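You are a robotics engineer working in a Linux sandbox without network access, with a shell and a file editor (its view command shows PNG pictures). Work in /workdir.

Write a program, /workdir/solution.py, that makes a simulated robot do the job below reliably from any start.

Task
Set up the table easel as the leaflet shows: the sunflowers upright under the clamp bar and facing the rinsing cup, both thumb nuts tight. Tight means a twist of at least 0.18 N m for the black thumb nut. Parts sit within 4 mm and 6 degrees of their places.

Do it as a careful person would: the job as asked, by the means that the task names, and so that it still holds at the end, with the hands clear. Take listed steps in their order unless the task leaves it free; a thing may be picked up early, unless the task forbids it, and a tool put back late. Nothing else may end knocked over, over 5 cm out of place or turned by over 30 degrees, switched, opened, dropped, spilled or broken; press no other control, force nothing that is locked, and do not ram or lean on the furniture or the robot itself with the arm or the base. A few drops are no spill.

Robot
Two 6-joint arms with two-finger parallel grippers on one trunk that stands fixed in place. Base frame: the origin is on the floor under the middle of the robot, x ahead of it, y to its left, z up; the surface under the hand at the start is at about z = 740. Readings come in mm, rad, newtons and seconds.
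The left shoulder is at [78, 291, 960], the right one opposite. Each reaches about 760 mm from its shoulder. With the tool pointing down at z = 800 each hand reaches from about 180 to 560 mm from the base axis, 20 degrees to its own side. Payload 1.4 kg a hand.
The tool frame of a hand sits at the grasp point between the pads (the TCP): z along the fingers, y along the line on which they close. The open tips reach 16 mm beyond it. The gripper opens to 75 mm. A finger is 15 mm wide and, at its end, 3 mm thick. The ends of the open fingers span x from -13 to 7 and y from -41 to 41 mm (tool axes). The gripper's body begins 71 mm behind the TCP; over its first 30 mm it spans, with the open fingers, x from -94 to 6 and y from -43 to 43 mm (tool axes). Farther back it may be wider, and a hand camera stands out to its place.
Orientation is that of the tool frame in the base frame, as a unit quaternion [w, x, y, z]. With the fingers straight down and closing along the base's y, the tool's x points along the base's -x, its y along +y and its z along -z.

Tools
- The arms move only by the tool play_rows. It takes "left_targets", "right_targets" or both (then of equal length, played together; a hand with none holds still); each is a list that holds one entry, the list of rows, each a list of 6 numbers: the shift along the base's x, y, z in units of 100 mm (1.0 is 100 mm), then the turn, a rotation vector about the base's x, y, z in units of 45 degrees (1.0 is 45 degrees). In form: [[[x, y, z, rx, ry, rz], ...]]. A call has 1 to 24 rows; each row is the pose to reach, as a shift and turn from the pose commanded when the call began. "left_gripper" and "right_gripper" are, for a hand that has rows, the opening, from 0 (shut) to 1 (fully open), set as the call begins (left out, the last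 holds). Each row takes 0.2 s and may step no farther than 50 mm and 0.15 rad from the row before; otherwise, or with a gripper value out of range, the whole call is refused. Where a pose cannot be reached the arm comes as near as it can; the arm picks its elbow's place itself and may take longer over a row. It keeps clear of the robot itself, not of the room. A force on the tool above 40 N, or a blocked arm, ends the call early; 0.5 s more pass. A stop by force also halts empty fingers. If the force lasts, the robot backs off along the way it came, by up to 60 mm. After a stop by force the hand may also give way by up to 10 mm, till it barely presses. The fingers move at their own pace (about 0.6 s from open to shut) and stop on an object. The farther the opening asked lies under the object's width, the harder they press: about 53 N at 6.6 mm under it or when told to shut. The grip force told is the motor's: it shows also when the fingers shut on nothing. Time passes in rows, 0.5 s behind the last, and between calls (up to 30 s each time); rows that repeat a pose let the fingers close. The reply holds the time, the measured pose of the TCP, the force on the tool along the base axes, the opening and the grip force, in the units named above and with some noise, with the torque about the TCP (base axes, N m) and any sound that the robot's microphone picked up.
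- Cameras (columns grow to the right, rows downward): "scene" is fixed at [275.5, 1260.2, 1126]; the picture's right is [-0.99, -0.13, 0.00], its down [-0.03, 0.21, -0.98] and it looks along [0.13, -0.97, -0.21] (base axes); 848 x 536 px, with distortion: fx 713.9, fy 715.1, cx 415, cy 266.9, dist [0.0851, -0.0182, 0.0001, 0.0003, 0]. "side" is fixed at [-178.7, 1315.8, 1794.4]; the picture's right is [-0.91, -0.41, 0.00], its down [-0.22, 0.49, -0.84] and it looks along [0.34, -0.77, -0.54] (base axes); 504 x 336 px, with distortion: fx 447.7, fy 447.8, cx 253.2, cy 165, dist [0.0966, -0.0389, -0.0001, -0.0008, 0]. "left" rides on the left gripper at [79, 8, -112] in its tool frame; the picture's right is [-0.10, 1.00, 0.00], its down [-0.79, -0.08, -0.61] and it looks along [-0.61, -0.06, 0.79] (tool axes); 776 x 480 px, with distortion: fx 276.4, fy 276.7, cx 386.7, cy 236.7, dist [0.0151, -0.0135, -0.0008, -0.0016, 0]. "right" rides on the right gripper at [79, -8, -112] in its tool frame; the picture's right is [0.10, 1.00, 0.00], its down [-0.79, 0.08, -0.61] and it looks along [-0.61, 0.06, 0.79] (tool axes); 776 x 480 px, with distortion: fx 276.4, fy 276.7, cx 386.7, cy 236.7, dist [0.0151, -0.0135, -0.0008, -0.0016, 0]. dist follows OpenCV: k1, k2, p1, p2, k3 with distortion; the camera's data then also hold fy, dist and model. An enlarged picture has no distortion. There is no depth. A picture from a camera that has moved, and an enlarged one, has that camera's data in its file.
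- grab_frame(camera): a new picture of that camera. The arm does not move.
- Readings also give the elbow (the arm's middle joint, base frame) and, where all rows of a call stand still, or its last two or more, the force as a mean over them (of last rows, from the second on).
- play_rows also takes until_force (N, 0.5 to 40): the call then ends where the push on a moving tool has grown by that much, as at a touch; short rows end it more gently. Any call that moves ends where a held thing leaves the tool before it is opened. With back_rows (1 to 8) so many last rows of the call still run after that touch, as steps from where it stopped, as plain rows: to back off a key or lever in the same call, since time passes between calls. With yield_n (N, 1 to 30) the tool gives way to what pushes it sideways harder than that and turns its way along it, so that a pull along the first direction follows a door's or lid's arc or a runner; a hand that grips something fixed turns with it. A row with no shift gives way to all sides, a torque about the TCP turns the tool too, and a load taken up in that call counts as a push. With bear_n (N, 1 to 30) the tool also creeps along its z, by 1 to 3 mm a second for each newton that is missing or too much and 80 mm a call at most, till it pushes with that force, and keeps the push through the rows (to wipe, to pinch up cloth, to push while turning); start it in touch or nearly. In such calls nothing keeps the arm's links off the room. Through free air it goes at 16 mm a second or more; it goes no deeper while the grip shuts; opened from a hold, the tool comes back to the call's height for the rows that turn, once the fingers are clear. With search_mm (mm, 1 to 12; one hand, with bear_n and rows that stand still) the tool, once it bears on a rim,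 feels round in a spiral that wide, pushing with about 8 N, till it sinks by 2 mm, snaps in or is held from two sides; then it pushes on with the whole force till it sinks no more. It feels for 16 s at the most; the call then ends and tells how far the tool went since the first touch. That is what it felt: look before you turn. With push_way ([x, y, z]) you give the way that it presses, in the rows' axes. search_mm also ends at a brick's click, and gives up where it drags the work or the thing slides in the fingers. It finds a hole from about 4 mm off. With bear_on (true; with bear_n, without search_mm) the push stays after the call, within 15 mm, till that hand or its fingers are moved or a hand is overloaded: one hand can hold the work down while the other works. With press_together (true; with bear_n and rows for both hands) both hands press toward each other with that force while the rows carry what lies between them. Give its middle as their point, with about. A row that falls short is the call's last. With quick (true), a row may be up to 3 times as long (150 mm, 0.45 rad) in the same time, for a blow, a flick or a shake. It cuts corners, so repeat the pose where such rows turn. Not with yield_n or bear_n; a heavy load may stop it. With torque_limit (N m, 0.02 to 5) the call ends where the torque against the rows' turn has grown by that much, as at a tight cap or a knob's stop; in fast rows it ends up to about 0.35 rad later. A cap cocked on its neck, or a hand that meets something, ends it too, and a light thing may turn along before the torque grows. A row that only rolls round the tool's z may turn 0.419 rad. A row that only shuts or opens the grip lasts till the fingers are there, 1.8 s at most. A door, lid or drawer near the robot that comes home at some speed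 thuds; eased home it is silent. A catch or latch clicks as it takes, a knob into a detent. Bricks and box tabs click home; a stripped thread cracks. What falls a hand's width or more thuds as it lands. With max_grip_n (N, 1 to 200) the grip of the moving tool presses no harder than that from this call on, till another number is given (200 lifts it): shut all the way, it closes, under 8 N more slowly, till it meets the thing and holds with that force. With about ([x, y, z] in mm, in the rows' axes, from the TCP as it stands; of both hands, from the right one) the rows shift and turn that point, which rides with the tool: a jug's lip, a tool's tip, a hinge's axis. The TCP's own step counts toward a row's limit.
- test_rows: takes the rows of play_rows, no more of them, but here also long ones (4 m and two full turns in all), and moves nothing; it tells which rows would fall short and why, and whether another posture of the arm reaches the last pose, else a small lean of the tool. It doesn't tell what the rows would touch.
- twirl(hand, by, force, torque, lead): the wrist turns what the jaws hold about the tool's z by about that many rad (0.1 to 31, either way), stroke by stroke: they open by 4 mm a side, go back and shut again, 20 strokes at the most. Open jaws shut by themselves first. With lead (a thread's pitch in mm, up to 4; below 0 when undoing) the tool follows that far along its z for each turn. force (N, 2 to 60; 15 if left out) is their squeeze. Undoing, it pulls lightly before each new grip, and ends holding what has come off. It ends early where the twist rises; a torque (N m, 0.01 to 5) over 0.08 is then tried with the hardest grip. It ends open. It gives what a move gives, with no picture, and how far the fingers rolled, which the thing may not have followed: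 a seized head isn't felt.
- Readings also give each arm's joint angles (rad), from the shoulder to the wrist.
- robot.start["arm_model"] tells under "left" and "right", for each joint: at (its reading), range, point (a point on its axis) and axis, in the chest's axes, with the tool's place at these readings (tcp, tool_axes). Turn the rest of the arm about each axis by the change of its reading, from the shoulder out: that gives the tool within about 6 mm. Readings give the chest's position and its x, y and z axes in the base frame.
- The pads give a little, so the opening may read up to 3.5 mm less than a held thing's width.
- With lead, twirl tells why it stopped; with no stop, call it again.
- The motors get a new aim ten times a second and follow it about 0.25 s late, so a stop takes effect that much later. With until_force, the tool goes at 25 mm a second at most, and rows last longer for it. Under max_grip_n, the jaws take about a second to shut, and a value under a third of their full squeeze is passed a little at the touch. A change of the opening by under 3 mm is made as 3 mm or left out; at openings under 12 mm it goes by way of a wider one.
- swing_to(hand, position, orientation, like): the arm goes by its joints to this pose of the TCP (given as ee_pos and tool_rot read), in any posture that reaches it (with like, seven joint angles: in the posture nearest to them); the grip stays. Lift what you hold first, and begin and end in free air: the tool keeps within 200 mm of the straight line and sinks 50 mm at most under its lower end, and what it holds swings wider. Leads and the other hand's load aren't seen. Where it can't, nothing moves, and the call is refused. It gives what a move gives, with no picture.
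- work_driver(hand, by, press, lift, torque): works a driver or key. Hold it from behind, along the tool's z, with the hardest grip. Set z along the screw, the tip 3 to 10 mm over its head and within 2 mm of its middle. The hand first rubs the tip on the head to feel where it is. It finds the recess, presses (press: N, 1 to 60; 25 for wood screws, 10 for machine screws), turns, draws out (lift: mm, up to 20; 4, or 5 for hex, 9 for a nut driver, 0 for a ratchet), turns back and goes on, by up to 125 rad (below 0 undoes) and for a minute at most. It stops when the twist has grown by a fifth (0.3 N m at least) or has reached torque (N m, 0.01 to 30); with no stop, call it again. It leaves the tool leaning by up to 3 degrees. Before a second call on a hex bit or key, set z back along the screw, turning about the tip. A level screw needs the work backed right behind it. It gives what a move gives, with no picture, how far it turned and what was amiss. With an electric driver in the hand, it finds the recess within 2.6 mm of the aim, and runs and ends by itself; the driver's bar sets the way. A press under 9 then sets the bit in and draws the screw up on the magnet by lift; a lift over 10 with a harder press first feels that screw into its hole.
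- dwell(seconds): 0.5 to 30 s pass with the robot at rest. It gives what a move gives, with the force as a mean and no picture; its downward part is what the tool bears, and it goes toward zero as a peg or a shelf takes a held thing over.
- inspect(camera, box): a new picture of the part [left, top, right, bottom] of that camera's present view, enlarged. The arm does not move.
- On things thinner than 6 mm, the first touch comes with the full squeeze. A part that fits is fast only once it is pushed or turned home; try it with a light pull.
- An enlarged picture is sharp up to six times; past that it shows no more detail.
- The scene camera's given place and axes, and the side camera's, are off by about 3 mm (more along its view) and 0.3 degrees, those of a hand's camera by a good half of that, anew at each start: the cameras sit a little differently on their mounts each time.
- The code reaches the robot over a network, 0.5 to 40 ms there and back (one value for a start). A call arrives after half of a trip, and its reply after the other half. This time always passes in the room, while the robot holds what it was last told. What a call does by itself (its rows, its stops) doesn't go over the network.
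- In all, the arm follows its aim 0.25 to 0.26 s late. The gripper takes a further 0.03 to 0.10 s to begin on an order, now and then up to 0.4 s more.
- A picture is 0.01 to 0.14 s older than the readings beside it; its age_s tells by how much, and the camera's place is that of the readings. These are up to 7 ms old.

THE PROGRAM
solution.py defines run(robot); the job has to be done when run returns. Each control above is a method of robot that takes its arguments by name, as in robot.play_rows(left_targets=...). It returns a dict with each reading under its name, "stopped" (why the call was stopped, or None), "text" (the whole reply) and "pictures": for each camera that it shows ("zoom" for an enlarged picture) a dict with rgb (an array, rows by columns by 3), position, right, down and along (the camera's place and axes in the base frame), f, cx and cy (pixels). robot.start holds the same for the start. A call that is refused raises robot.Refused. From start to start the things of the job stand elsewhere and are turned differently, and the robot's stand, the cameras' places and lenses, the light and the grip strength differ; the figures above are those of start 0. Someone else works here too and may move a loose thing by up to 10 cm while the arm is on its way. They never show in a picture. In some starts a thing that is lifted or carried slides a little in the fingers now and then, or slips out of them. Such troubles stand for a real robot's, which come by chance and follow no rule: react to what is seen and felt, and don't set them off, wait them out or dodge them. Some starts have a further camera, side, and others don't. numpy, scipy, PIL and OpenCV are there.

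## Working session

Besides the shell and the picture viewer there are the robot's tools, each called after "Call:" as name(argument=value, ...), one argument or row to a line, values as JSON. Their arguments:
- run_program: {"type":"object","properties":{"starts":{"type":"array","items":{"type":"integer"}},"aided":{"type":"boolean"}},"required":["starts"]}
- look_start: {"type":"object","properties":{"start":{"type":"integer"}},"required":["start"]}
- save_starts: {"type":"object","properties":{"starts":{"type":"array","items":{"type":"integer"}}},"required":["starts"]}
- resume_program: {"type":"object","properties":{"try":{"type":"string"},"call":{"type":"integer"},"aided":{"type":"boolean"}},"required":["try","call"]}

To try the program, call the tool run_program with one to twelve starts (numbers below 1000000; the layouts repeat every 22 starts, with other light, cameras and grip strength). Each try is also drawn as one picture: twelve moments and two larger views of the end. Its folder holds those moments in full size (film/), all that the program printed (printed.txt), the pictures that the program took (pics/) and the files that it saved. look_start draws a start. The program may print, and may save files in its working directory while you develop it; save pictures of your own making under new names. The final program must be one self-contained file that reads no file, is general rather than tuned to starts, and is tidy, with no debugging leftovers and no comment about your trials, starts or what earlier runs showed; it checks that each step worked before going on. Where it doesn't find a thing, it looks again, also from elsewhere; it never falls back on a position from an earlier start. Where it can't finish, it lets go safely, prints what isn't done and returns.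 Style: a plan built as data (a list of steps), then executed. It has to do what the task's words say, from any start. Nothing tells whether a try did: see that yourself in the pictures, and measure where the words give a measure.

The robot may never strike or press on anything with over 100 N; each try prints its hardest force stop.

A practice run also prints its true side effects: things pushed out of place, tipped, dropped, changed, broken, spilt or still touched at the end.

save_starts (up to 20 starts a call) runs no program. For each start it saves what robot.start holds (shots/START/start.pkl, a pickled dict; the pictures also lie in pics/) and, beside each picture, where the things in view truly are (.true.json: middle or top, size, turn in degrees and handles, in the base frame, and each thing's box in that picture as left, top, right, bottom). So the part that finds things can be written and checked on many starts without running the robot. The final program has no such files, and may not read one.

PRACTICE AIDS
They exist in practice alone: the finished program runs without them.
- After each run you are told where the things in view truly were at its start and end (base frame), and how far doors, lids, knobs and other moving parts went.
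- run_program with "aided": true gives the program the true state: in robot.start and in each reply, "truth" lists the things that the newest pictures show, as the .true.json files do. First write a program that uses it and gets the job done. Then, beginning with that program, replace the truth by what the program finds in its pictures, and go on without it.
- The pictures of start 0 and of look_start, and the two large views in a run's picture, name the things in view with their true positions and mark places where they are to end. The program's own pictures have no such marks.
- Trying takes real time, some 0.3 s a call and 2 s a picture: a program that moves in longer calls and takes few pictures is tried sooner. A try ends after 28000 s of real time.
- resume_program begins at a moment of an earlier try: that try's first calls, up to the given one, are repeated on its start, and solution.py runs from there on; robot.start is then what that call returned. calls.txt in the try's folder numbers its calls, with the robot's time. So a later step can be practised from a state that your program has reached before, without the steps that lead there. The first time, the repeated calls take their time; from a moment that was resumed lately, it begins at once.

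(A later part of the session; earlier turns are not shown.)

```bash
cd /workdir; wc -l src/*.py exp/*.py *.py; cat src/a_geom.py src/b_shapes.py
```

```text
   155 src/a_geom.py
   205 src/b_shapes.py
   181 src/c_view.py
   252 src/d_world.py
   118 src/e_space.py
   140 src/f_rig.py
    77 src/g_grasps.py
   250 src/h_plan.py
   101 src/i_sight.py
   173 src/i_tfind.py
   298 src/j_hands.py
    24 exp/aid.py
    68 exp/calib1.py
    70 exp/dev.py
    32 exp/dims.py
    44 exp/log.py
    18 exp/watchdog.py
    37 exp/x1.py
    16 exp/x2.py
    30 exp/x3.py
    18 exp/x4.py
    38 exp/x5.py
    20 exp/x6.py
    32 exp/y1.py
    11 an1.py
    39 an2.py
    36 an3.py
    26 an4.py
    15 an5.py
   118 ba.py
    10 build.py
    20 k0.py
    10 lay.py
     6 mm.py
    37 mock.py
    20 mont.py
     5 off.py
    21 ortho.py
  1987 solution.py
    11 t1.py
    27 t10.py
    20 t11.py
    15 t2.py
    22 t3.py
    13 t4.py
    20 t5.py
    23 t6.py
    16 t7.py
    21 t8.py
     9 t9.py
    16 t_ekf.py
  4971 total
import copy
import math
from collections import namedtuple

import cv2
import numpy as np
from scipy.ndimage import maximum_filter1d
from scipy.sparse.csgraph import dijkstra
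from scipy.spatial import ConvexHull
from scipy.spatial.transform import Rotation

# ---------------------------------------------------------------- geometry

EX, EY, EZ = np.eye(3)
DEG = math.pi / 180
TABLE = 740.0


def unit(v):
    v = np.asarray(v, float)
    return v / np.linalg.norm(v, axis=-1, keepdims=True)


def wrap(a):
    return (a + math.pi) % (2 * math.pi) - math.pi


def rot(v):
    return cv2.Rodrigues(np.asarray(v, float))[0]


def rotvec(R):
    return Rotation.from_matrix(R).as_rotvec()


def skew(v):
    return np.cross(np.eye(3), v)


def pose(p=(0, 0, 0), R=None):
    T = np.eye(4)
    T[:3, 3] = p
    if R is not None:
        T[:3, :3] = R
    return T


def flat_pose(x, y, yaw, z=TABLE):
    return pose((x, y, z), rot(EZ * yaw))


def inv(T):
    return pose(-T[:3, :3].T @ T[:3, 3], T[:3, :3].T)


def apply(T, P):
    return np.asarray(P, float) @ T[..., :3, :3].swapaxes(-1, -2) + (T[:3, 3] if T.ndim == 2 else T[:, None, :3, 3])


def shifted(T, d):
    return pose(d) @ T


def turned(T, v, about):
    R = rot(v)
    return pose(about + R @ (T[:3, 3] - about), R @ T[:3, :3])


def yaw_of(T):
    return math.atan2(T[1, 0], T[0, 0])


def gap(A, B):
    """Shift and turn (base axes) that lead from pose A to pose B."""
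    return B[:3, 3] - A[:3, 3], rotvec(B[:3, :3] @ A[:3, :3].T)


def between(A, B, s):
    d, r = gap(A, B)
    return pose(A[:3, 3] + s * d, rot(s * r) @ A[:3, :3])


def tool_axes(heading, lean):
    """Fingers down, leaning by `lean` so that they point toward `heading`; the camera trails."""
    return rot(EZ * heading) @ rot(-EY * lean) @ np.diag([-1.0, 1.0, -1.0])


# ---------------------------------------------------------------- kinematics

SIDE = {"left": 1.0, "right": -1.0}
OTHER = {"left": "right", "right": "left"}
UPPER, FORE, FORE_RISE, WRIST, HAND = 264.0, 245.0, 60.0, 74.0, np.array([44.0, 0.0, 166.3])
FLIP = np.diag([-1.0, 1.0, -1.0])
Q_LOW = np.array([-2.5, -1.536, 0.035, -1.536, -1.536, -2.059])
Q_HIGH = np.array([2.5, 2.059, 3.054, 1.536, 1.536, 2.059])


def arm_base(hand):
    return np.array([60.0, 300.0 * SIDE[hand], 960.0])


def joints_of(hand, reading):
    """The seven joint readings as six angles that turn the same way on both arms."""
    s = SIDE[hand]
    r = reading
    return np.array([-s * r[0], r[1], r[3], r[4], s * (r[5] - math.pi / 2), s * r[6]])


def chain(hand, q):
    """Points and axes of the six joints, and the tool's pose, for one posture or an array of them."""
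    q = np.asarray(q, float)
    angles = np.stack([q[..., 0], q[..., 1], q[..., 1] + q[..., 2] - math.pi / 2,
                       q[..., 1:4].sum(-1) - math.pi, q[..., 4], q[..., 5]])[..., None]
    c, s = np.cos(angles), np.sin(angles)
    out, side = c[0] * EX + s[0] * EY, c[0] * EY - s[0] * EX
    p1 = arm_base(hand) + 0 * out
    p2 = p1 + 20.0 * out
    p3 = p2 + UPPER * (s[1] * out + c[1] * EZ)
    p4 = p3 + FORE * (c[2] * out - s[2] * EZ) + FORE_RISE * (s[2] * out + c[2] * EZ)
    wx, wz = c[3] * out - s[3] * EZ, s[3] * out + c[3] * EZ
    p5 = p4 - WRIST * wz
    by, bz = c[4] * side + s[4] * wz, c[4] * wz - s[4] * side
    T = np.zeros(q.shape[:-1] + (4, 4))
    T[..., :3, :3] = np.stack([-c[5] * wx - s[5] * by, c[5] * by - s[5] * wx, -bz], -1)
    T[..., :3, 3], T[..., 3, 3] = p5 + T[..., :3, :3] @ HAND, 1.0
    return np.stack([p1, p2, p3, p4, p5, p5], -2), np.stack([EZ + 0 * out, side, side, side, wx, bz], -2), T


def forward(hand, q):
    return chain(hand, q)[2]


def inverse(hand, T):
    """Joint angles (elbow up) for one tool pose or an array of them; out of reach the elbow is straight."""
    R = T[..., :3, :3]
    w = T[..., :3, 3] - R @ HAND - arm_base(hand)
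    a = np.arctan2(w[..., 1], w[..., 0])
    ca, sa, M = np.cos(a)[..., None], np.sin(a)[..., None], R @ FLIP
    m0, m1 = ca * M[..., 0, :] + sa * M[..., 1, :], ca * M[..., 1, :] - sa * M[..., 0, :]
    pitch = np.arctan2(m0[..., 2], M[..., 2, 2])
    r = np.hypot(w[..., 0], w[..., 1]) - 20.0 + WRIST * np.sin(pitch)
    h = w[..., 2] + WRIST * np.cos(pitch)
    fore = math.hypot(FORE, FORE_RISE)
    k = np.clip((r * r + h * h - UPPER ** 2 - fore ** 2) / (2 * UPPER * fore), -1, 1)
    bend = np.arccos(k)
    q2 = np.arctan2(r, h) - np.arctan2(fore * np.sin(bend), UPPER + fore * k)
    q3 = bend + math.atan2(FORE_RISE, FORE)
    return np.stack([a, q2, q3, wrap(pitch + math.pi - q2 - q3), np.arcsin(np.clip(-m1[..., 2], -1, 1)),
                     np.arctan2(m1[..., 0], m1[..., 1])], -1)


def slack(q):
    """How far (rad) a posture is from its nearest limit, a straight elbow or a folded wrist."""
    limits = np.minimum(q - Q_LOW, Q_HIGH - q).min(-1)
    return np.minimum(limits, np.minimum((q[..., 2] - 0.42) * 0.5, (1.4 - np.abs(q[..., 4])) * 0.7))
# ---------------------------------------------------------------- shapes of the parts

OUTER, RIM = 0, 1
BEVEL = 0.15


class Solid:
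    """A convex body, kept as its corners and its bounding planes."""

    def __init__(self, corners):
        self.corners = np.asarray(corners, float)
        planes = ConvexHull(self.corners).equations
        _, first = np.unique(np.round(planes, 4) + 0.0, axis=0, return_index=True)
        self.normals, self.offsets = planes[first, :3], planes[first, 3]
        self.middle = (self.corners.min(0) + self.corners.max(0)) / 2
        self.radius = np.linalg.norm(self.corners - self.middle, axis=1).max()

    def distance(self, P):
        return (P @ self.normals.T + self.offsets).max(-1)

    def skin(self, spacing):
        """Points spread over the surface, corners included."""
        points = [self.corners]
        for a, b, c in self.corners[ConvexHull(self.corners).simplices]:
            n = int(2 * max(np.linalg.norm(b - a), np.linalg.norm(c - a), np.linalg.norm(c - b)) / spacing) + 1
            u, v = np.divmod(np.arange((n + 1) ** 2), n + 1)
            points.append((a + np.outer(u, b - a) / n + np.outer(v, c - a) / n)[u + v <= n])
        points = np.vstack(points)
        first = np.unique(np.round(points / spacing), axis=0, return_index=True)[1]
        return np.unique(np.vstack([self.corners, points[first]]), axis=0)

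    def hides(self, eye, P, grow):
        """Which of the points P lie behind this body, grown by so much, as seen from eye."""
        start = self.normals @ eye + self.offsets - grow
        slope = (P - eye) @ self.normals.T
        slope[np.abs(slope) < 1e-9] = 1e-9
        t = -start / slope
        enter = np.where(slope < 0, t, 0.0).max(1)
        leave = np.where(slope > 0, t, 1.0).min(1)
        return np.maximum(enter, 0.0) < np.minimum(leave, 1.0)


def cuboid(lo, hi):
    return Solid([[x, y, z] for x in (lo[0], hi[0]) for y in (lo[1], hi[1]) for z in (lo[2], hi[2])])


def drum(radius, z0, z1, x=0.0, y=0.0):
    a = np.arange(12) * math.pi / 6
    return Solid([[x + radius * math.cos(t), y + radius * math.sin(t), z] for t in a for z in (z0, z1)])


class Shape:
    """A part as points along its edges (for pictures) and convex bodies (for hiding and clearance)."""

    def __init__(self, wood_below=-np.inf):
        self.wood_below, self.solids, self.rounds, self.rows = wood_below, [], [], []

    def line(self, a, b, n1, n2, kind):
        inward = BEVEL * (n1 + n2) if kind == OUTER else 0.0
        a, b = np.array(a, float) - inward, np.array(b, float) - inward
        length = np.linalg.norm(b - a)
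        count = int(np.clip(length / 2.0, 5, 40))
        for s in np.linspace(1.5 / length, 1 - 1.5 / length, count):
            self.rows.append(np.r_[a + s * (b - a), unit(b - a), n1, n2, kind, self.edge_count()])
        self.rows[-1][-1] += 0.5

    def edge_count(self):
        return math.ceil(self.rows[-1][-1]) if self.rows else 0

    def box(self, lo, hi, without=None):
        """A block; `without` = (axis, end) leaves out the edges of one face."""
        self.solids.append(cuboid(lo, hi))
        ends, axes = np.array([lo, hi], float), np.eye(3)
        for k in range(3):
            i, j = (k + 1) % 3, (k + 2) % 3
            for u in (0, 1):
                for v in (0, 1):
                    if without in ((i, u), (j, v)):
                        continue
                    a = ends[u, i] * axes[i] + ends[v, j] * axes[j]
                    self.line(a + lo[k] * axes[k], a + hi[k] * axes[k],
                              (2 * u - 1) * axes[i], (2 * v - 1) * axes[j], OUTER)
        return self

    def slot(self, x, y, z, wide, deep, face=1):
        c = [np.array([x + i * wide / 2, y + j * deep / 2, z]) for i, j in ((-1, -1), (1, -1), (1, 1), (-1, 1))]
        for k, wall in enumerate((EY, -EX, -EY, EX)):
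            self.line(c[k], c[(k + 1) % 4], face * EZ, wall, RIM)
        return self

    def ring(self, x, y, z, radius, face=1, kind=RIM):
        count = 4 * int(np.clip(radius, 4, 12))
        for k in range(count):
            a = 2 * math.pi * (k + 0.5) / count
            out = np.array([math.cos(a), math.sin(a), 0.0])
            self.rows.append(np.r_[np.array([x, y, z]) + radius * out, np.cross(EZ, out), face * EZ,
                                   out if kind == OUTER else -out, kind, self.edge_count()])
            if (k + 1) % (count // 4) == 0:
                self.rows[-1][-1] += 0.5
        return self

    def round(self, radius, z0, z1):
        self.solids.append(drum(radius, z0, z1))
        self.rounds.append((radius, z0, z1))
        return self

    def done(self):
        self.rows = np.array(self.rows)
        self.rows[:, -1] = np.floor(self.rows[:, -1])
        corners = np.vstack([s.corners for s in self.solids])
        self.lo, self.hi = corners.min(0), corners.max(0)
        self.middle, self.radius = (self.lo + self.hi) / 2, np.linalg.norm(self.hi - self.lo) / 2
        self.corners = corners
        self.skin = np.vstack([s.skin(11.0) for s in self.solids])
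        return self

    def edges(self, eye):
        """Rows (point, tangent, two face normals, kind, edge number) of the edges turned toward eye."""
        rows, number = [self.rows], self.rows[-1, -1]
        reach, toward = math.hypot(eye[0], eye[1]), math.atan2(eye[1], eye[0])
        for radius, z0, z1 in self.rounds:
            for sign in (-1, 1) if reach > 1.5 * radius else ():
                a = toward + sign * math.acos(radius / reach)
                out, number = np.array([math.cos(a), math.sin(a), 0.0]), number + 1
                front = np.array([math.cos(toward), math.sin(toward), 0.0])
                rows.append([np.r_[radius * out + z * EZ, EZ, front, unit(out - 0.3 * front), OUTER, number]
                             for z in np.linspace(z0 + 1, z1 - 1, int(np.clip((z1 - z0) / 1.5, 4, 16)))])
        rows = np.vstack(rows)
        sight = unit(eye - rows[:, :3])
        f1, f2 = (sight * rows[:, 6:9]).sum(1), (sight * rows[:, 9:12]).sum(1)
        facing = np.where(rows[:, 12] == OUTER, np.maximum(f1, f2), f1)
        keep = facing > 0.08
        return rows[keep], f1[keep], f2[keep]


# The frames of the foot and the bars sit midway between the two posts, with the easel's front toward -y.
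POST_X, BEAM_TOP, PLATE_TOP, RECESS_Y = 60.0, 40.0, 18.0, -75.0
SHOULDER, POST_TOP, STUD_TOP = 62.0, 236.0, 258.6
GROOVE_Y = -21.0
MORTISE, LEDGE_GROOVE, CLAMP_GROOVE, RECESS = 36.0, 8.0, 7.0, 8.0


def build_shapes():
    foot = Shape(np.inf).box((-110, -22, 0), (110, 22, BEAM_TOP)).ring(0, RECESS_Y, PLATE_TOP, 25.0)
    foot.box((-90, -110, 0), (90, -22, PLATE_TOP), (1, 1)).box((-90, 22, 0), (90, 60, PLATE_TOP), (1, 0))
    post = Shape(POST_TOP + 0.1).box((-13, -7, 0), (13, 7, SHOULDER), (2, 1)).box((-9, -7, SHOULDER), (9, 7, POST_TOP), (2, 0))
    post.round(2.7, POST_TOP, STUD_TOP).ring(0, 0, STUD_TOP, 2.5, 1, OUTER)
    ledge = Shape(np.inf).box((-108, -36, 0), (108, 14, 26)).slot(0, GROOVE_Y, 26, 184.2, 16.6)
    clamp = Shape(np.inf).box((-82, -38, 0), (82, 14, 18))
    head = Shape(np.inf).box((-85, -12, 0), (85, 12, 14))
    for s in (-1, 1):
        foot.slot(s * POST_X, 0, BEAM_TOP, 26.8, 14.6)
        ledge.slot(s * POST_X, 0, 26, 19.1, 14.8).slot(s * POST_X, 0, 0, 19.1, 14.8, -1)
        clamp.slot(s * POST_X, 0, 18, 19.1, 14.9).slot(s * POST_X, 0, 0, 19.1, 14.9, -1)
        head.ring(s * POST_X, 0, 14, 3.8).ring(s * POST_X, 0, 0, 3.8, -1)
        post.line((13 * s, -7, SHOULDER), (13 * s, 7, SHOULDER), EZ, s * EX, OUTER)
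    cup = Shape().round(24, 0, 50).ring(0, 0, 50, 24, 1, OUTER).ring(0, 0, 0.3, 24, -1, OUTER).ring(0, 0, 50, 21.5)
    nut = Shape().round(13.8, 5, 13).ring(0, 0, 14, 13.2, 1, OUTER).ring(0, 0, 4.2, 13.2, -1, OUTER)
    nut.ring(0, 0, 14, 2.8).solids.append(drum(9, 0, 5))
    leaflet = Shape()
    leaflet.solids.append(Solid([[x, y, z] for x in (-210, 210) for y, z in ((0, 0), (152, 264), (192, 0))]))
    up, face = unit([0, 152, 262]), unit([0, -262, 152])
    for s in (-1, 1):
        leaflet.line((210 * s, 0, 2), (210 * s, 152, 264), face, s * EX, OUTER)
    leaflet.line((-210, 0, 2), (210, 0, 2), face, -up, OUTER)
    leaflet.line((-210, 152, 264), (210, 152, 264), face, up, OUTER)
    shapes = dict(foot=foot, post=post, ledge=ledge, clamp=clamp, head=head, cup=cup, nut=nut, leaflet=leaflet,
                  canvas=Shape().box((-90, -7.5, 0), (90, 7.5, 130)),
                  block=Shape(np.inf).box((-105, -30, 0), (105, 30, 18)))
    return {kind: shape.done() for kind, shape in shapes.items()}


SHAPES = build_shapes()

# ---------------------------------------------------------------- the robot's own shape

FINGER = [(-9, 0, 16), (7, 0, 16), (-9, 3.5, 16), (7, 3.5, 16), (7, 11, -25), (7, 25, -58), (7, 25, -71),
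          (7, 0, -71), (-94, 0, -71), (-94, 12, -71), (-94, 0, -63), (-94, 12, -63)]
FINGERS = {s: Solid(np.array(FINGER) * (1, s, 1)) for s in (-1, 1)}
FINGER_SKIN = FINGERS[1].skin(9.0)
PALM = [cuboid((-94, -46, -101), (6, 46, -71)), drum(33, -225, -101, x=-44), cuboid((-20, -12, -130), (80, 12, -114)),
        cuboid((72, -20, -140), (104, 20, -108))]
PALM_SKIN = np.vstack([s.skin(18.0) for s in PALM])
PALM_BALLS = np.array([(-20, 0, -85, 55), (-68, 0, -85, 55), (-44, 0, -135, 38), (-44, 0, -195, 40), (30, 0, -122, 22),
                       (60, 0, -122, 20), (88, 0, -124, 24), (-35, 0, -50, 48), (-5, 0, -10, 32)], float)
BALL = Solid(unit([(i, j, k) for i in (-1, 0, 1) for j in (-1, 0, 1) for k in (-1, 0, 1) if i or j or k]))
CHEST = cuboid((-90, -440, 780), (168, 440, 862))
TRUNK = [CHEST, drum(55, 860, 1800), drum(50, 860, 970, 60, 300), drum(50, 860, 970, 60, -300)]
SURROUNDINGS = [cuboid((150, 690, 700), (1200, 1200, 1020)), cuboid((150, -1300, 700), (1200, -800, 1100))]


def hand_skin(opening):
    side = FINGER_SKIN + (0, opening / 2, 0)
    return np.vstack([side, side * (1, -1, 1), PALM_SKIN])


def arm_balls(points, axes):
    """Centres and radii of balls that cover the links from the shoulder to the wrist."""
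    p2, p3, p4, p5 = (points[..., k, :] for k in (1, 2, 3, 4))
    fore = unit(p4 - p3)
    lift = np.cross(fore, axes[..., 1, :])
    centres = [p2 + s * (p3 - p2) for s in (0.0, 0.2, 0.4, 0.6, 0.8, 1.0)]
    centres += [p3 + s * (p4 - p3) + 55 * (1 - s) * lift for s in (0.15, 0.32, 0.49, 0.66, 0.83, 1.0)]
    centres += [p5, p5 + 62 * axes[..., 4, :]]
    return np.stack(centres, -2), np.array([46.0] * 6 + [40.0] * 6 + [38.0, 46.0])
```

```bash
cd /workdir; cat src/c_view.py src/d_world.py
```

```text
# ---------------------------------------------------------------- pictures

Fit = namedtuple("Fit", "error information pull found support")


class View:
    """One picture with its lens; points are given in the camera's axes."""

    def __init__(self, picture):
        axes = np.column_stack([picture["right"], picture["down"], picture["along"]])
        u, _, vt = np.linalg.svd(axes)
        self.given = pose(picture["position"], u @ vt)
        self.f = np.array([picture["f"], picture.get("fy", picture["f"])], float)
        self.centre = np.array([picture["cx"], picture["cy"]], float)
        self.dist = np.asarray(picture.get("dist", np.zeros(5)), float)
        self.rgb = np.ascontiguousarray(picture["rgb"], np.uint8)
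        self.size = np.array(self.rgb.shape[1::-1])
        self.smooth = cv2.GaussianBlur(self.rgb.astype(np.float32), (0, 0), 0.8)

    def project(self, P):
        z = np.maximum(P[..., 2], 1.0)
        x, y = np.clip(P[..., 0] / z, -2.2, 2.2), np.clip(P[..., 1] / z, -2.2, 2.2)
        k1, k2, p1, p2, k3 = self.dist
        r2 = np.minimum(x * x + y * y, 3.6)
        k = 1 + r2 * (k1 + r2 * (k2 + r2 * k3))
        u = x * k + 2 * p1 * x * y + p2 * (r2 + 2 * x * x)
        v = y * k + 2 * p2 * x * y + p1 * (r2 + 2 * y * y)
        return np.stack([u, v], -1) * self.f + self.centre

    def rays(self, uv):
        K = np.array([[self.f[0], 0, self.centre[0]], [0, self.f[1], self.centre[1]], [0, 0, 1]])
        xy = cv2.undistortPoints(np.asarray(uv, float).reshape(-1, 1, 2), K, self.dist)[:, 0]
        return np.column_stack([xy, np.ones(len(xy))])

    def shows(self, P, border=4):
        uv = self.project(P)
        return (P[..., 2] > 15) & (uv > border).all(-1) & (uv < self.size - 1 - border).all(-1)

    def box(self, P):
        """The part of the picture that takes in the points, or None if they lie outside it."""
        if not self.shows(P, -20).any():
            return None
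        uv = np.clip(self.project(P[P[:, 2] > 15]), 0, self.size)
        lo, hi = uv.min(0), uv.max(0)
        size = self.size * np.clip(((hi - lo) / self.size).max(), 1 / 6, 1.0)
        corner = np.clip((lo + hi - size) / 2, 0, self.size - size)
        return [int(v) for v in np.r_[corner, corner + size]]

    def enlarged(self, box):
        """The lens of an enlarged picture of this box, without its pixels."""
        view, zoom = copy.copy(self), self.size[0] / (box[2] - box[0])
        view.f, view.centre = self.f * zoom, (self.centre - box[:2]) * zoom
        return view

    def colours(self, uv):
        uv = uv.astype(np.float32)
        return cv2.remap(self.smooth, uv[..., 0], uv[..., 1], cv2.INTER_LINEAR, borderMode=cv2.BORDER_REPLICATE)


def redness(rgb):
    return np.log((rgb[..., 0] + 6.0) / (rgb[..., 1] + 6.0))


def hidden(eye, P, bodies):
    """Which points lie behind any of the bodies, each given as (solid, pose, margin)."""
    out = np.zeros(len(P), bool)
    if not len(P):
        return out
    sight = unit(P - eye)
    for solid, T, grow in bodies:
        c = apply(T, solid.middle) - eye
        near = (c @ c - (sight @ c) ** 2 < (solid.radius + abs(grow)) ** 2) & ~out
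        if near.any():
            back = inv(T)
            out[near] = solid.hides(apply(back, eye), apply(back, P[near]), grow)
    return out


class Edges:
    """The edge points of a part that a picture should show."""

    def __init__(self, view, camera, shape, T, bodies):
        eye = camera[:3, 3]
        rows, f1, f2 = shape.edges(apply(inv(T), eye))
        W = apply(T, rows[:, :3])
        W[np.abs(W[:, 2] - TABLE) < 0.45, 2] += 0.3
        P = apply(inv(camera), W)
        turn = camera[:3, :3].T @ T[:3, :3]
        uv = view.project(P)
        along = view.project(P + 0.5 * rows[:, 3:6] @ turn.T) - uv
        length = np.linalg.norm(along, axis=1) + 1e-9
        scale = view.f[0] / np.maximum(P[:, 2], 1.0)
        grazing = (rows[:, 12] == OUTER) & (np.minimum(f1, f2) > 0) & (np.minimum(f1, f2) < 0.08)
        keep = view.shows(P) & (length > 0.12 * scale) & ~grazing
        keep[keep] = ~hidden(eye, W[keep], bodies + [(solid, T, -0.6) for solid in shape.solids])
        cells = np.column_stack([rows[:, 13], uv // 4])[keep]
        index = np.flatnonzero(keep)[np.sort(np.unique(cells, axis=0, return_index=True)[1])]
        rows, f1, f2, P = rows[index], f1[index], f2[index], P[index]
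        self.view, self.wooden, self.edge = view, rows[:, 2] < shape.wood_below, rows[:, 13].astype(int)
        self.uv, self.along, self.scale = uv[index], along[index] / length[index, None], scale[index]
        self.normal = np.column_stack([self.along[:, 1], -self.along[:, 0]])
        outward = view.project(P + 0.3 * (rows[:, 6:9] + rows[:, 9:12]) @ turn.T) - self.uv
        self.normal *= np.where((outward * self.normal).sum(1) < 0, -1.0, 1.0)[:, None]
        self.outline = (rows[:, 12] == OUTER) & (np.minimum(f1, f2) < 0)
        self.inner = rows[:, 12] == RIM
        n = self.normal * view.f / P[:, 2:]
        g = np.column_stack([n, -(n * P[:, :2]).sum(1) / P[:, 2]]) @ camera[:3, :3].T
        self.gradient = np.hstack([g, np.cross(W[index] - apply(T, shape.middle), g)])
        self.noise = np.hypot(0.35, 0.17 * self.scale)
        count = np.bincount(self.edge)[self.edge] if len(index) else np.zeros(0)
        self.share = 1.0 / (1.0 + count / 4.0)

    def __len__(self):
        return len(self.uv)

    def nearest(self, reach):
        """For each point and each whole offset across its edge: the offset and worth of the nearest real edge."""
        steps = np.arange(-reach - 4, reach + 5)
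        uv = self.uv[:, None] + steps[:, None] * self.normal[:, None]
        rgb = sum(self.view.colours(uv + k * self.along[:, None]) for k in (-2, 0, 2)) / 3
        change = rgb[:, 4:-2] - rgb[:, 2:-4]
        tone = change.mean(-1)
        size = np.sqrt(tone ** 2 + 6.0 * ((change - tone[..., None]) ** 2).mean(-1))
        a, b, c = size[:, :-2], size[:, 1:-1], size[:, 2:]
        strength = b / (rgb[:, 4:-4].mean(-1) + 25.0)
        worth = (b >= a) & (b > c) & (strength > 0.028) & (b > 0.35 * maximum_filter1d(b, 9, axis=1))
        worth = worth * strength / (strength + 0.05)
        if self.wooden.any():
            red = redness(rgb)
            inside, outside = red[:, 1:-7], red[:, 7:-1]
            wooden = np.where(self.outline[:, None], inside, np.minimum(inside, outside))
            wooden = np.where(self.inner[:, None], np.maximum(inside, outside), wooden)
            worth[self.wooden] *= np.clip((wooden[self.wooden] + 0.02) / 0.12, 0.0, 1.0)
        worth[worth < 0.15] = 0.0
        place = steps[4:-4] + np.clip(0.5 * (a - c) / np.minimum(a - 2 * b + c, -1e-9), -0.5, 0.5)
        index = np.arange(2 * reach + 1)
        below = np.maximum.accumulate(np.where(worth > 0, index, -1000), axis=1)
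        above = np.minimum.accumulate(np.where(worth > 0, index, 1000)[:, ::-1], axis=1)[:, ::-1]
        pick = np.clip(np.where(index - below <= above - index, below, above), 0, 2 * reach)
        return np.take_along_axis(place, pick, 1), np.take_along_axis(worth, pick, 1)


def align(view, camera, shape, T, spread, bodies):
    """Fit a part's edges to a picture, from a pose T whose error (about its middle) has covariance `spread`.

    Returns the pose's error, the information that the picture holds on it and the share of edges found.
    """
    middle = apply(T, shape.middle)
    stiff = np.linalg.inv(spread + np.diag([1e-4] * 3 + [1e-8] * 3))
    x, around, rng = np.zeros(6), spread, np.random.default_rng(0)
    for stage in range(5):
        edges = Edges(view, camera, shape, shifted(turned(T, x[3:], middle), x[:3]), bodies)
        if len(edges) < 10:
            return None
        G, each = edges.gradient, np.arange(len(edges))
        doubt = np.percentile(np.sqrt(np.maximum(((G @ around) * G).sum(1), 0)), 85)
        reach = int(np.clip(3 * doubt + 3 * edges.noise.max(), 4, 90))
        place, worth = edges.nearest(reach)
        moves = np.zeros((1, 6))
        if doubt > 1.0:
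            draws = rng.standard_normal((int(np.clip(14 * doubt, 16, 160)), 6))
            moves = np.vstack([moves, 1.2 * draws @ np.linalg.cholesky(around + 1e-10 * np.eye(6)).T])
        pairs = (G[:, :, None] * G[:, None, :]).reshape(-1, 36)
        for width in (0.5, 0.35, 0.2, 0.1, 0.05, 0.0, 0.0, 0.0) if doubt > 1.0 else (0.0,) * 4:
            at = moves @ G.T
            column = np.clip(np.rint(at).astype(int) + reach, 0, 2 * reach)
            found, soft = place[each, column], np.maximum(edges.noise, 0.4 * width * doubt)
            agree = worth[each, column] / (1 + ((found - at) / (2.5 * soft)) ** 2) ** 2
            weight = agree * edges.share / soft ** 2
            H, b = (weight @ pairs).reshape(-1, 6, 6), (weight * found) @ G
            moves = np.linalg.solve(H + stiff, (b - stiff @ x)[..., None])[..., 0]
        total = x + moves
        best = np.argmax(agree @ np.sqrt(edges.share) * 1.5 - 0.5 * ((total @ stiff) * total).sum(1))
        pull = b[best] + H[best] @ x
        x, moved = total[best], np.abs(moves[best] @ G.T).max()
        around = spread * (0.15 if moved > 12 and stage < 2 else 0.0) + np.linalg.inv(H[best] + stiff)
        if moved < 0.7:
            break
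    hit = (worth[each, column[best]] > 0) & (np.abs(found[best] - at[best]) < 3.0 * edges.noise)
    weights = np.sqrt(edges.share)
    return Fit(x, H[best], pull, float(hit @ weights / weights.sum()), float(hit @ weights))
# ---------------------------------------------------------------- what is known of the scene

SEEN = 0.62
PIVOT = np.array([400.0, 0.0, 850.0])
PLAY = np.array([0.12, 0.05, 0.02, 0.03, 0.10, 0.06]) * DEG
WOBBLE = np.array([0.07, 0.07, 0.07, 0.16, 0.13, 0.09]) * DEG
# An arm's errors: joint offsets, their slopes, passing errors, base shift and tilt, camera shift and tilt.
OFFSET, SLOPE, PASSING, BASE, MOUNT = (slice(6 * k, 6 * k + 6) for k in range(5))
ARM_DOUBT = np.r_[np.array([1.2, 0.8, 0.8, 2.0, 2.0, 2.0]) * DEG, np.array([0.2, 0.3, 0.2, 0.3, 0.45, 0.15]) * DEG, WOBBLE,
                  6.0, 6.0, 5.0, 0.4 * DEG, 0.7 * DEG, 1e-5, 1.5, 1.5, 2.2, np.full(3, 0.2 * DEG)]
CAMERA_DOUBT = np.r_[3.0, 3.0, 5.0, np.full(3, 0.3 * DEG)]
PARTS = dict(foot="foot", leaflet="leaflet", canvas="canvas", block="block", ledge="ledge", post1="post", post2="post",
             clamp="clamp", head="head", cup="cup", nut1="nut", nut2="nut")


def doubt(shift, turn):
    """Standard deviations of a pose: millimetres along and degrees about three axes."""
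    return np.r_[np.ones(3) * shift, np.ones(3) * turn * DEG]


def carry(T, point=(0, 0, 0)):
    """Maps a small shift and turn in a frame's own axes, about a point of it, to one about PIVOT in base axes."""
    R = T[:3, :3]
    return np.block([[R, skew(apply(T, point) - PIVOT) @ R], [np.zeros((3, 3)), R]])


def nudge(T, x, point=(0, 0, 0)):
    R, point = rot(x[3:]), np.asarray(point, float)
    return T @ pose(x[:3] + point - R @ point, R)


def besides(screens, part):
    return [body for owner, bodies in screens.items() if owner is not part for body in bodies]


class Part:
    def __init__(self, name, kind, first):
        self.name, self.kind, self.shape = name, kind, SHAPES[kind]
        self.at = slice(first, first + 6)
        self.parent = self.local = None
        self.sure = self.fitted = False

    @property
    def known(self):
        return self.local is not None


class World:
    """A Kalman filter over the arms' errors, the cameras' errors and the poses of the parts."""

    def __init__(self, start):
        self.arm = {"left": 0, "right": 30}
        self.fixed = {"scene": slice(60, 66), "side": slice(66, 72)}
        self.parts = {name: Part(name, kind, 72 + 6 * k) for k, (name, kind) in enumerate(PARTS.items())}
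        self.x = np.zeros(72 + 6 * len(PARTS))
        self.P = np.diag(np.r_[ARM_DOUBT, ARM_DOUBT, CAMERA_DOUBT, CAMERA_DOUBT, np.ones(6 * len(PARTS))] ** 2)
        self.lens = {name: View(picture) for name, picture in start["pictures"].items()}
        self.q, self.play, self.mount, self.opening = {}, {}, {}, {}
        self.flex = {hand: np.zeros(6) for hand in SIDE}
        for hand in SIDE:
            self.errors(hand)[OFFSET][1], self.errors(hand)[BASE][4] = 0.6 * DEG, -0.8 * DEG
            self.q[hand], self.play[hand] = joints_of(hand, start["arm_model"][hand]["at"]), np.zeros(6)
            self.mount[hand] = inv(forward(hand, self.q[hand])) @ self.lens[hand].given
            self.opening[hand] = start[hand + "_width"]

    def errors(self, hand):
        return self.x[self.arm[hand]:self.arm[hand] + 30]

    def present(self):
        return [part for part in self.parts.values() if part.known]

    def held(self, hand):
        return next((part for part in self.parts.values() if part.parent == hand), None)

    def carrier(self, part):
        """The hand that carries a part, by itself or by what it sits on; None if it stands on the table."""
        return self.carrier(part.parent) if isinstance(part.parent, Part) else part.parent

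    # The arms

    @staticmethod
    def bends(q):
        bend = q - (0.0, 0.4, 1.5, 1.0, 0.0, 0.0)
        bend[..., 3] = np.tanh(3 * (math.pi - q[..., 1:4].sum(-1)) - 1.0)
        return bend

    def twist(self, hand, q):
        e = self.errors(hand)
        return e[OFFSET] + e[SLOPE] * self.bends(q) + e[PASSING] + self.play[hand] + self.flex[hand]

    def base(self, hand):
        return nudge(np.eye(4), self.errors(hand)[BASE], arm_base(hand))

    def tool(self, hand, q=None):
        """The tool's true pose at these joint readings."""
        q = self.q[hand] if q is None else q
        return self.base(hand) @ forward(hand, q + self.twist(hand, q))

    def joints(self, hand, T):
        """The joint readings at which the tool truly has this pose."""
        q = inverse(hand, inv(self.base(hand)) @ T)
        return q - self.twist(hand, q - self.twist(hand, q))

    def balls(self, hand, q=None, palm=True):
        """Centres and radii of balls that cover an arm."""
        q = self.q[hand] if q is None else q
        points, axes, T = chain(hand, q + self.twist(hand, q))
        centres, radii = arm_balls(points, axes)
        if palm:
            centres, radii = np.vstack([centres, apply(T, PALM_BALLS[:, :3])]), np.r_[radii, PALM_BALLS[:, 3]]
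        return apply(self.base(hand), centres), radii

    def moved(self, hand, q):
        step = q - self.q[hand]
        self.q[hand] = q
        self.play[hand] = np.clip(self.play[hand] - step, -PLAY, PLAY)
        kept = np.exp(-np.maximum(np.abs(step) - 0.0012, 0) / 0.06 - max(np.linalg.norm(step) - 0.003, 0) / 0.3)
        i = np.arange(6) + self.arm[hand] + PASSING.start
        self.x[i] *= kept
        self.P[i] *= kept[:, None]
        self.P[:, i] *= kept
        self.P[i, i] += WOBBLE ** 2 * (1 - kept ** 2)

    def flexed(self, hand, flex):
        """The links bend under a push by this much more than the joints read."""
        i = np.arange(6) + self.arm[hand] + PASSING.start
        self.P[i, i] += np.minimum(0.4 * np.abs(flex - self.flex[hand]), WOBBLE) ** 2
        self.flex[hand] = flex

    # Frames: a hand's name, a part, or None for the room

    def place(self, frame):
        if frame is None:
            return np.eye(4)
        return self.tool(frame) if isinstance(frame, str) else self.place(frame.parent) @ frame.local

    def sensitivity(self, frame):
        if isinstance(frame, Part):
            J = self.sensitivity(frame.parent)
            J[:, frame.at] = carry(self.place(frame), frame.shape.middle)
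            return J
        J = np.zeros((6, len(self.x)))
        if frame is not None:
            q, base = self.q[frame], self.base(frame)
            points, axes, _ = chain(frame, q + self.twist(frame, q))
            axes = axes @ base[:3, :3].T
            joints = np.vstack([np.cross(axes, PIVOT - apply(base, points)).T, axes.T])
            J[:, self.arm[frame]:self.arm[frame] + 24] = np.hstack(
                [joints, joints * self.bends(q), joints, carry(base, arm_base(frame))])
        return J

    def camera(self, name):
        if name in SIDE:
            return nudge(self.tool(name) @ self.mount[name], self.errors(name)[MOUNT])
        return nudge(self.lens[name].given, self.x[self.fixed[name]])

    def camera_sensitivity(self, name):
        J = self.sensitivity(name if name in SIDE else None)
        at = slice(self.arm[name] + MOUNT.start, self.arm[name] + MOUNT.stop) if name in SIDE else self.fixed[name]
        J[:, at] = carry(self.camera(name))
        return J

    def spread(self, a, b, point):
        """The covariance of frame a's pose against frame b's, about a point, in base axes."""
        J = np.linalg.solve(carry(pose(point)), self.sensitivity(a) - self.sensitivity(b))
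        return J @ self.P @ J.T

    # Changing what is known

    def put(self, part, parent, local, sigma):
        part.parent, part.local, part.sure = parent, local, True
        self.P[part.at] = self.P[:, part.at] = 0.0
        self.loosen(part, sigma)

    def loosen(self, part, sigma, axes=None):
        """The part may have moved by sigma along and about the given axes (its own, if none are given)."""
        A = np.eye(6) if axes is None else np.linalg.solve(carry(self.place(part), part.shape.middle), carry(axes))
        self.P[part.at, part.at] += A @ np.diag(np.square(sigma)) @ A.T

    def attach(self, part, parent):
        T = self.place(part)
        A = np.eye(len(self.x))
        A[part.at] += np.linalg.solve(carry(T, part.shape.middle), self.sensitivity(part.parent) - self.sensitivity(parent))
        self.P = A @ self.P @ A.T
        part.parent, part.local = parent, inv(self.place(parent)) @ T

    def relabel(self, part, turn):
        """Give a symmetric part another of its equivalent frames."""
        A = np.kron(np.eye(2), turn[:3, :3].T)
        part.local = part.local @ turn
        self.P[part.at] = A @ self.P[part.at]
        self.P[:, part.at] = self.P[:, part.at] @ A.T

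    def learn(self, J, information, pull):
        PJ = self.P @ J.T
        gain = PJ @ np.linalg.inv(np.eye(len(J)) + information @ J @ PJ)
        dx = gain @ pull
        self.P -= gain @ information @ PJ.T
        self.P = (self.P + self.P.T) / 2
        self.x[:72] += dx[:72]
        for part in self.present():
            part.local = nudge(part.local, dx[part.at], part.shape.middle)

    def assume(self, part, frame, local, axes, sigma):
        """Take in that a part has this pose in a frame, to within sigma along and about the given axes."""
        J = np.linalg.solve(carry(axes), self.sensitivity(part) - self.sensitivity(frame))
        D = inv(axes) @ self.place(frame) @ local @ inv(self.place(part)) @ axes
        self.learn(J, np.diag(sigma ** -2.0), np.r_[D[:3, 3], rotvec(D[:3, :3])] / sigma ** 2)

    # Pictures

    def arm_bodies(self, hand, q=None, margin=6.0, opening=None):
        q = self.q[hand] if q is None else q
        T, half = self.tool(hand, q), (self.opening[hand] if opening is None else opening) / 2
        bodies = [(FINGERS[s], T @ pose((0, s * half, 0)), margin / 3) for s in (-1, 1)]
        bodies += [(solid, T, margin) for solid in PALM]
        return bodies + [(BALL, pose(c), r) for c, r in zip(*self.balls(hand, q, palm=False))]

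    def screens(self, camera, q=None):
        """Everything that may stand in a camera's way, by owner; for a hand's camera, with that arm in posture q."""
        bodies = {part: [(solid, T, -0.6) for T in [self.place(part)] for solid in part.shape.solids]
                  for part in self.present() if part.sure}
        for hand in SIDE:
            arm = self.arm_bodies(hand, q if hand == camera else None)
            bodies[hand] = arm[:4] + arm[6:] if hand == camera else arm
        return {**bodies, None: [(CHEST, np.eye(4), 5.0)]}

    def fit(self, view, camera, part, screens=None, spread=None):
        T = self.place(part)
        J = np.linalg.solve(carry(pose(apply(T, part.shape.middle))),
                            self.sensitivity(part) - self.camera_sensitivity(camera))
        spread = J @ self.P @ J.T if spread is None else spread
        return J, align(view, self.camera(camera), part.shape, T, spread, besides(screens or self.screens(camera), part))

    def take_in(self, part, J, fit):
        floor = np.diag((doubt(1.0, 0.3) if part.kind == "leaflet" else doubt(0.08, 0.04)) ** 2)
        soften = np.linalg.inv(np.eye(6) + fit.information @ floor) * (0.3 if part.kind in ("leaflet", "canvas") else 1.0)
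        self.learn(J, soften @ fit.information, soften @ fit.pull)

    def see(self, view, camera, parts=None):
        """Refine the parts from a picture; returns the fit of each that should show in it."""
        result, screens = {}, self.screens(camera)
        for part in parts or sorted(self.present(), key=lambda p: (p.shape.wood_below < 0, -p.shape.radius)):
            J, fit = self.fit(view, camera, part, screens) if part.sure else (None, None)
            if fit is None:
                continue
            result[part.name] = fit
            if fit.found > SEEN:
                self.take_in(part, J, fit)
                if np.abs(fit.error[:3]).max() > 1.0:
                    screens = self.screens(camera)
        return result
```

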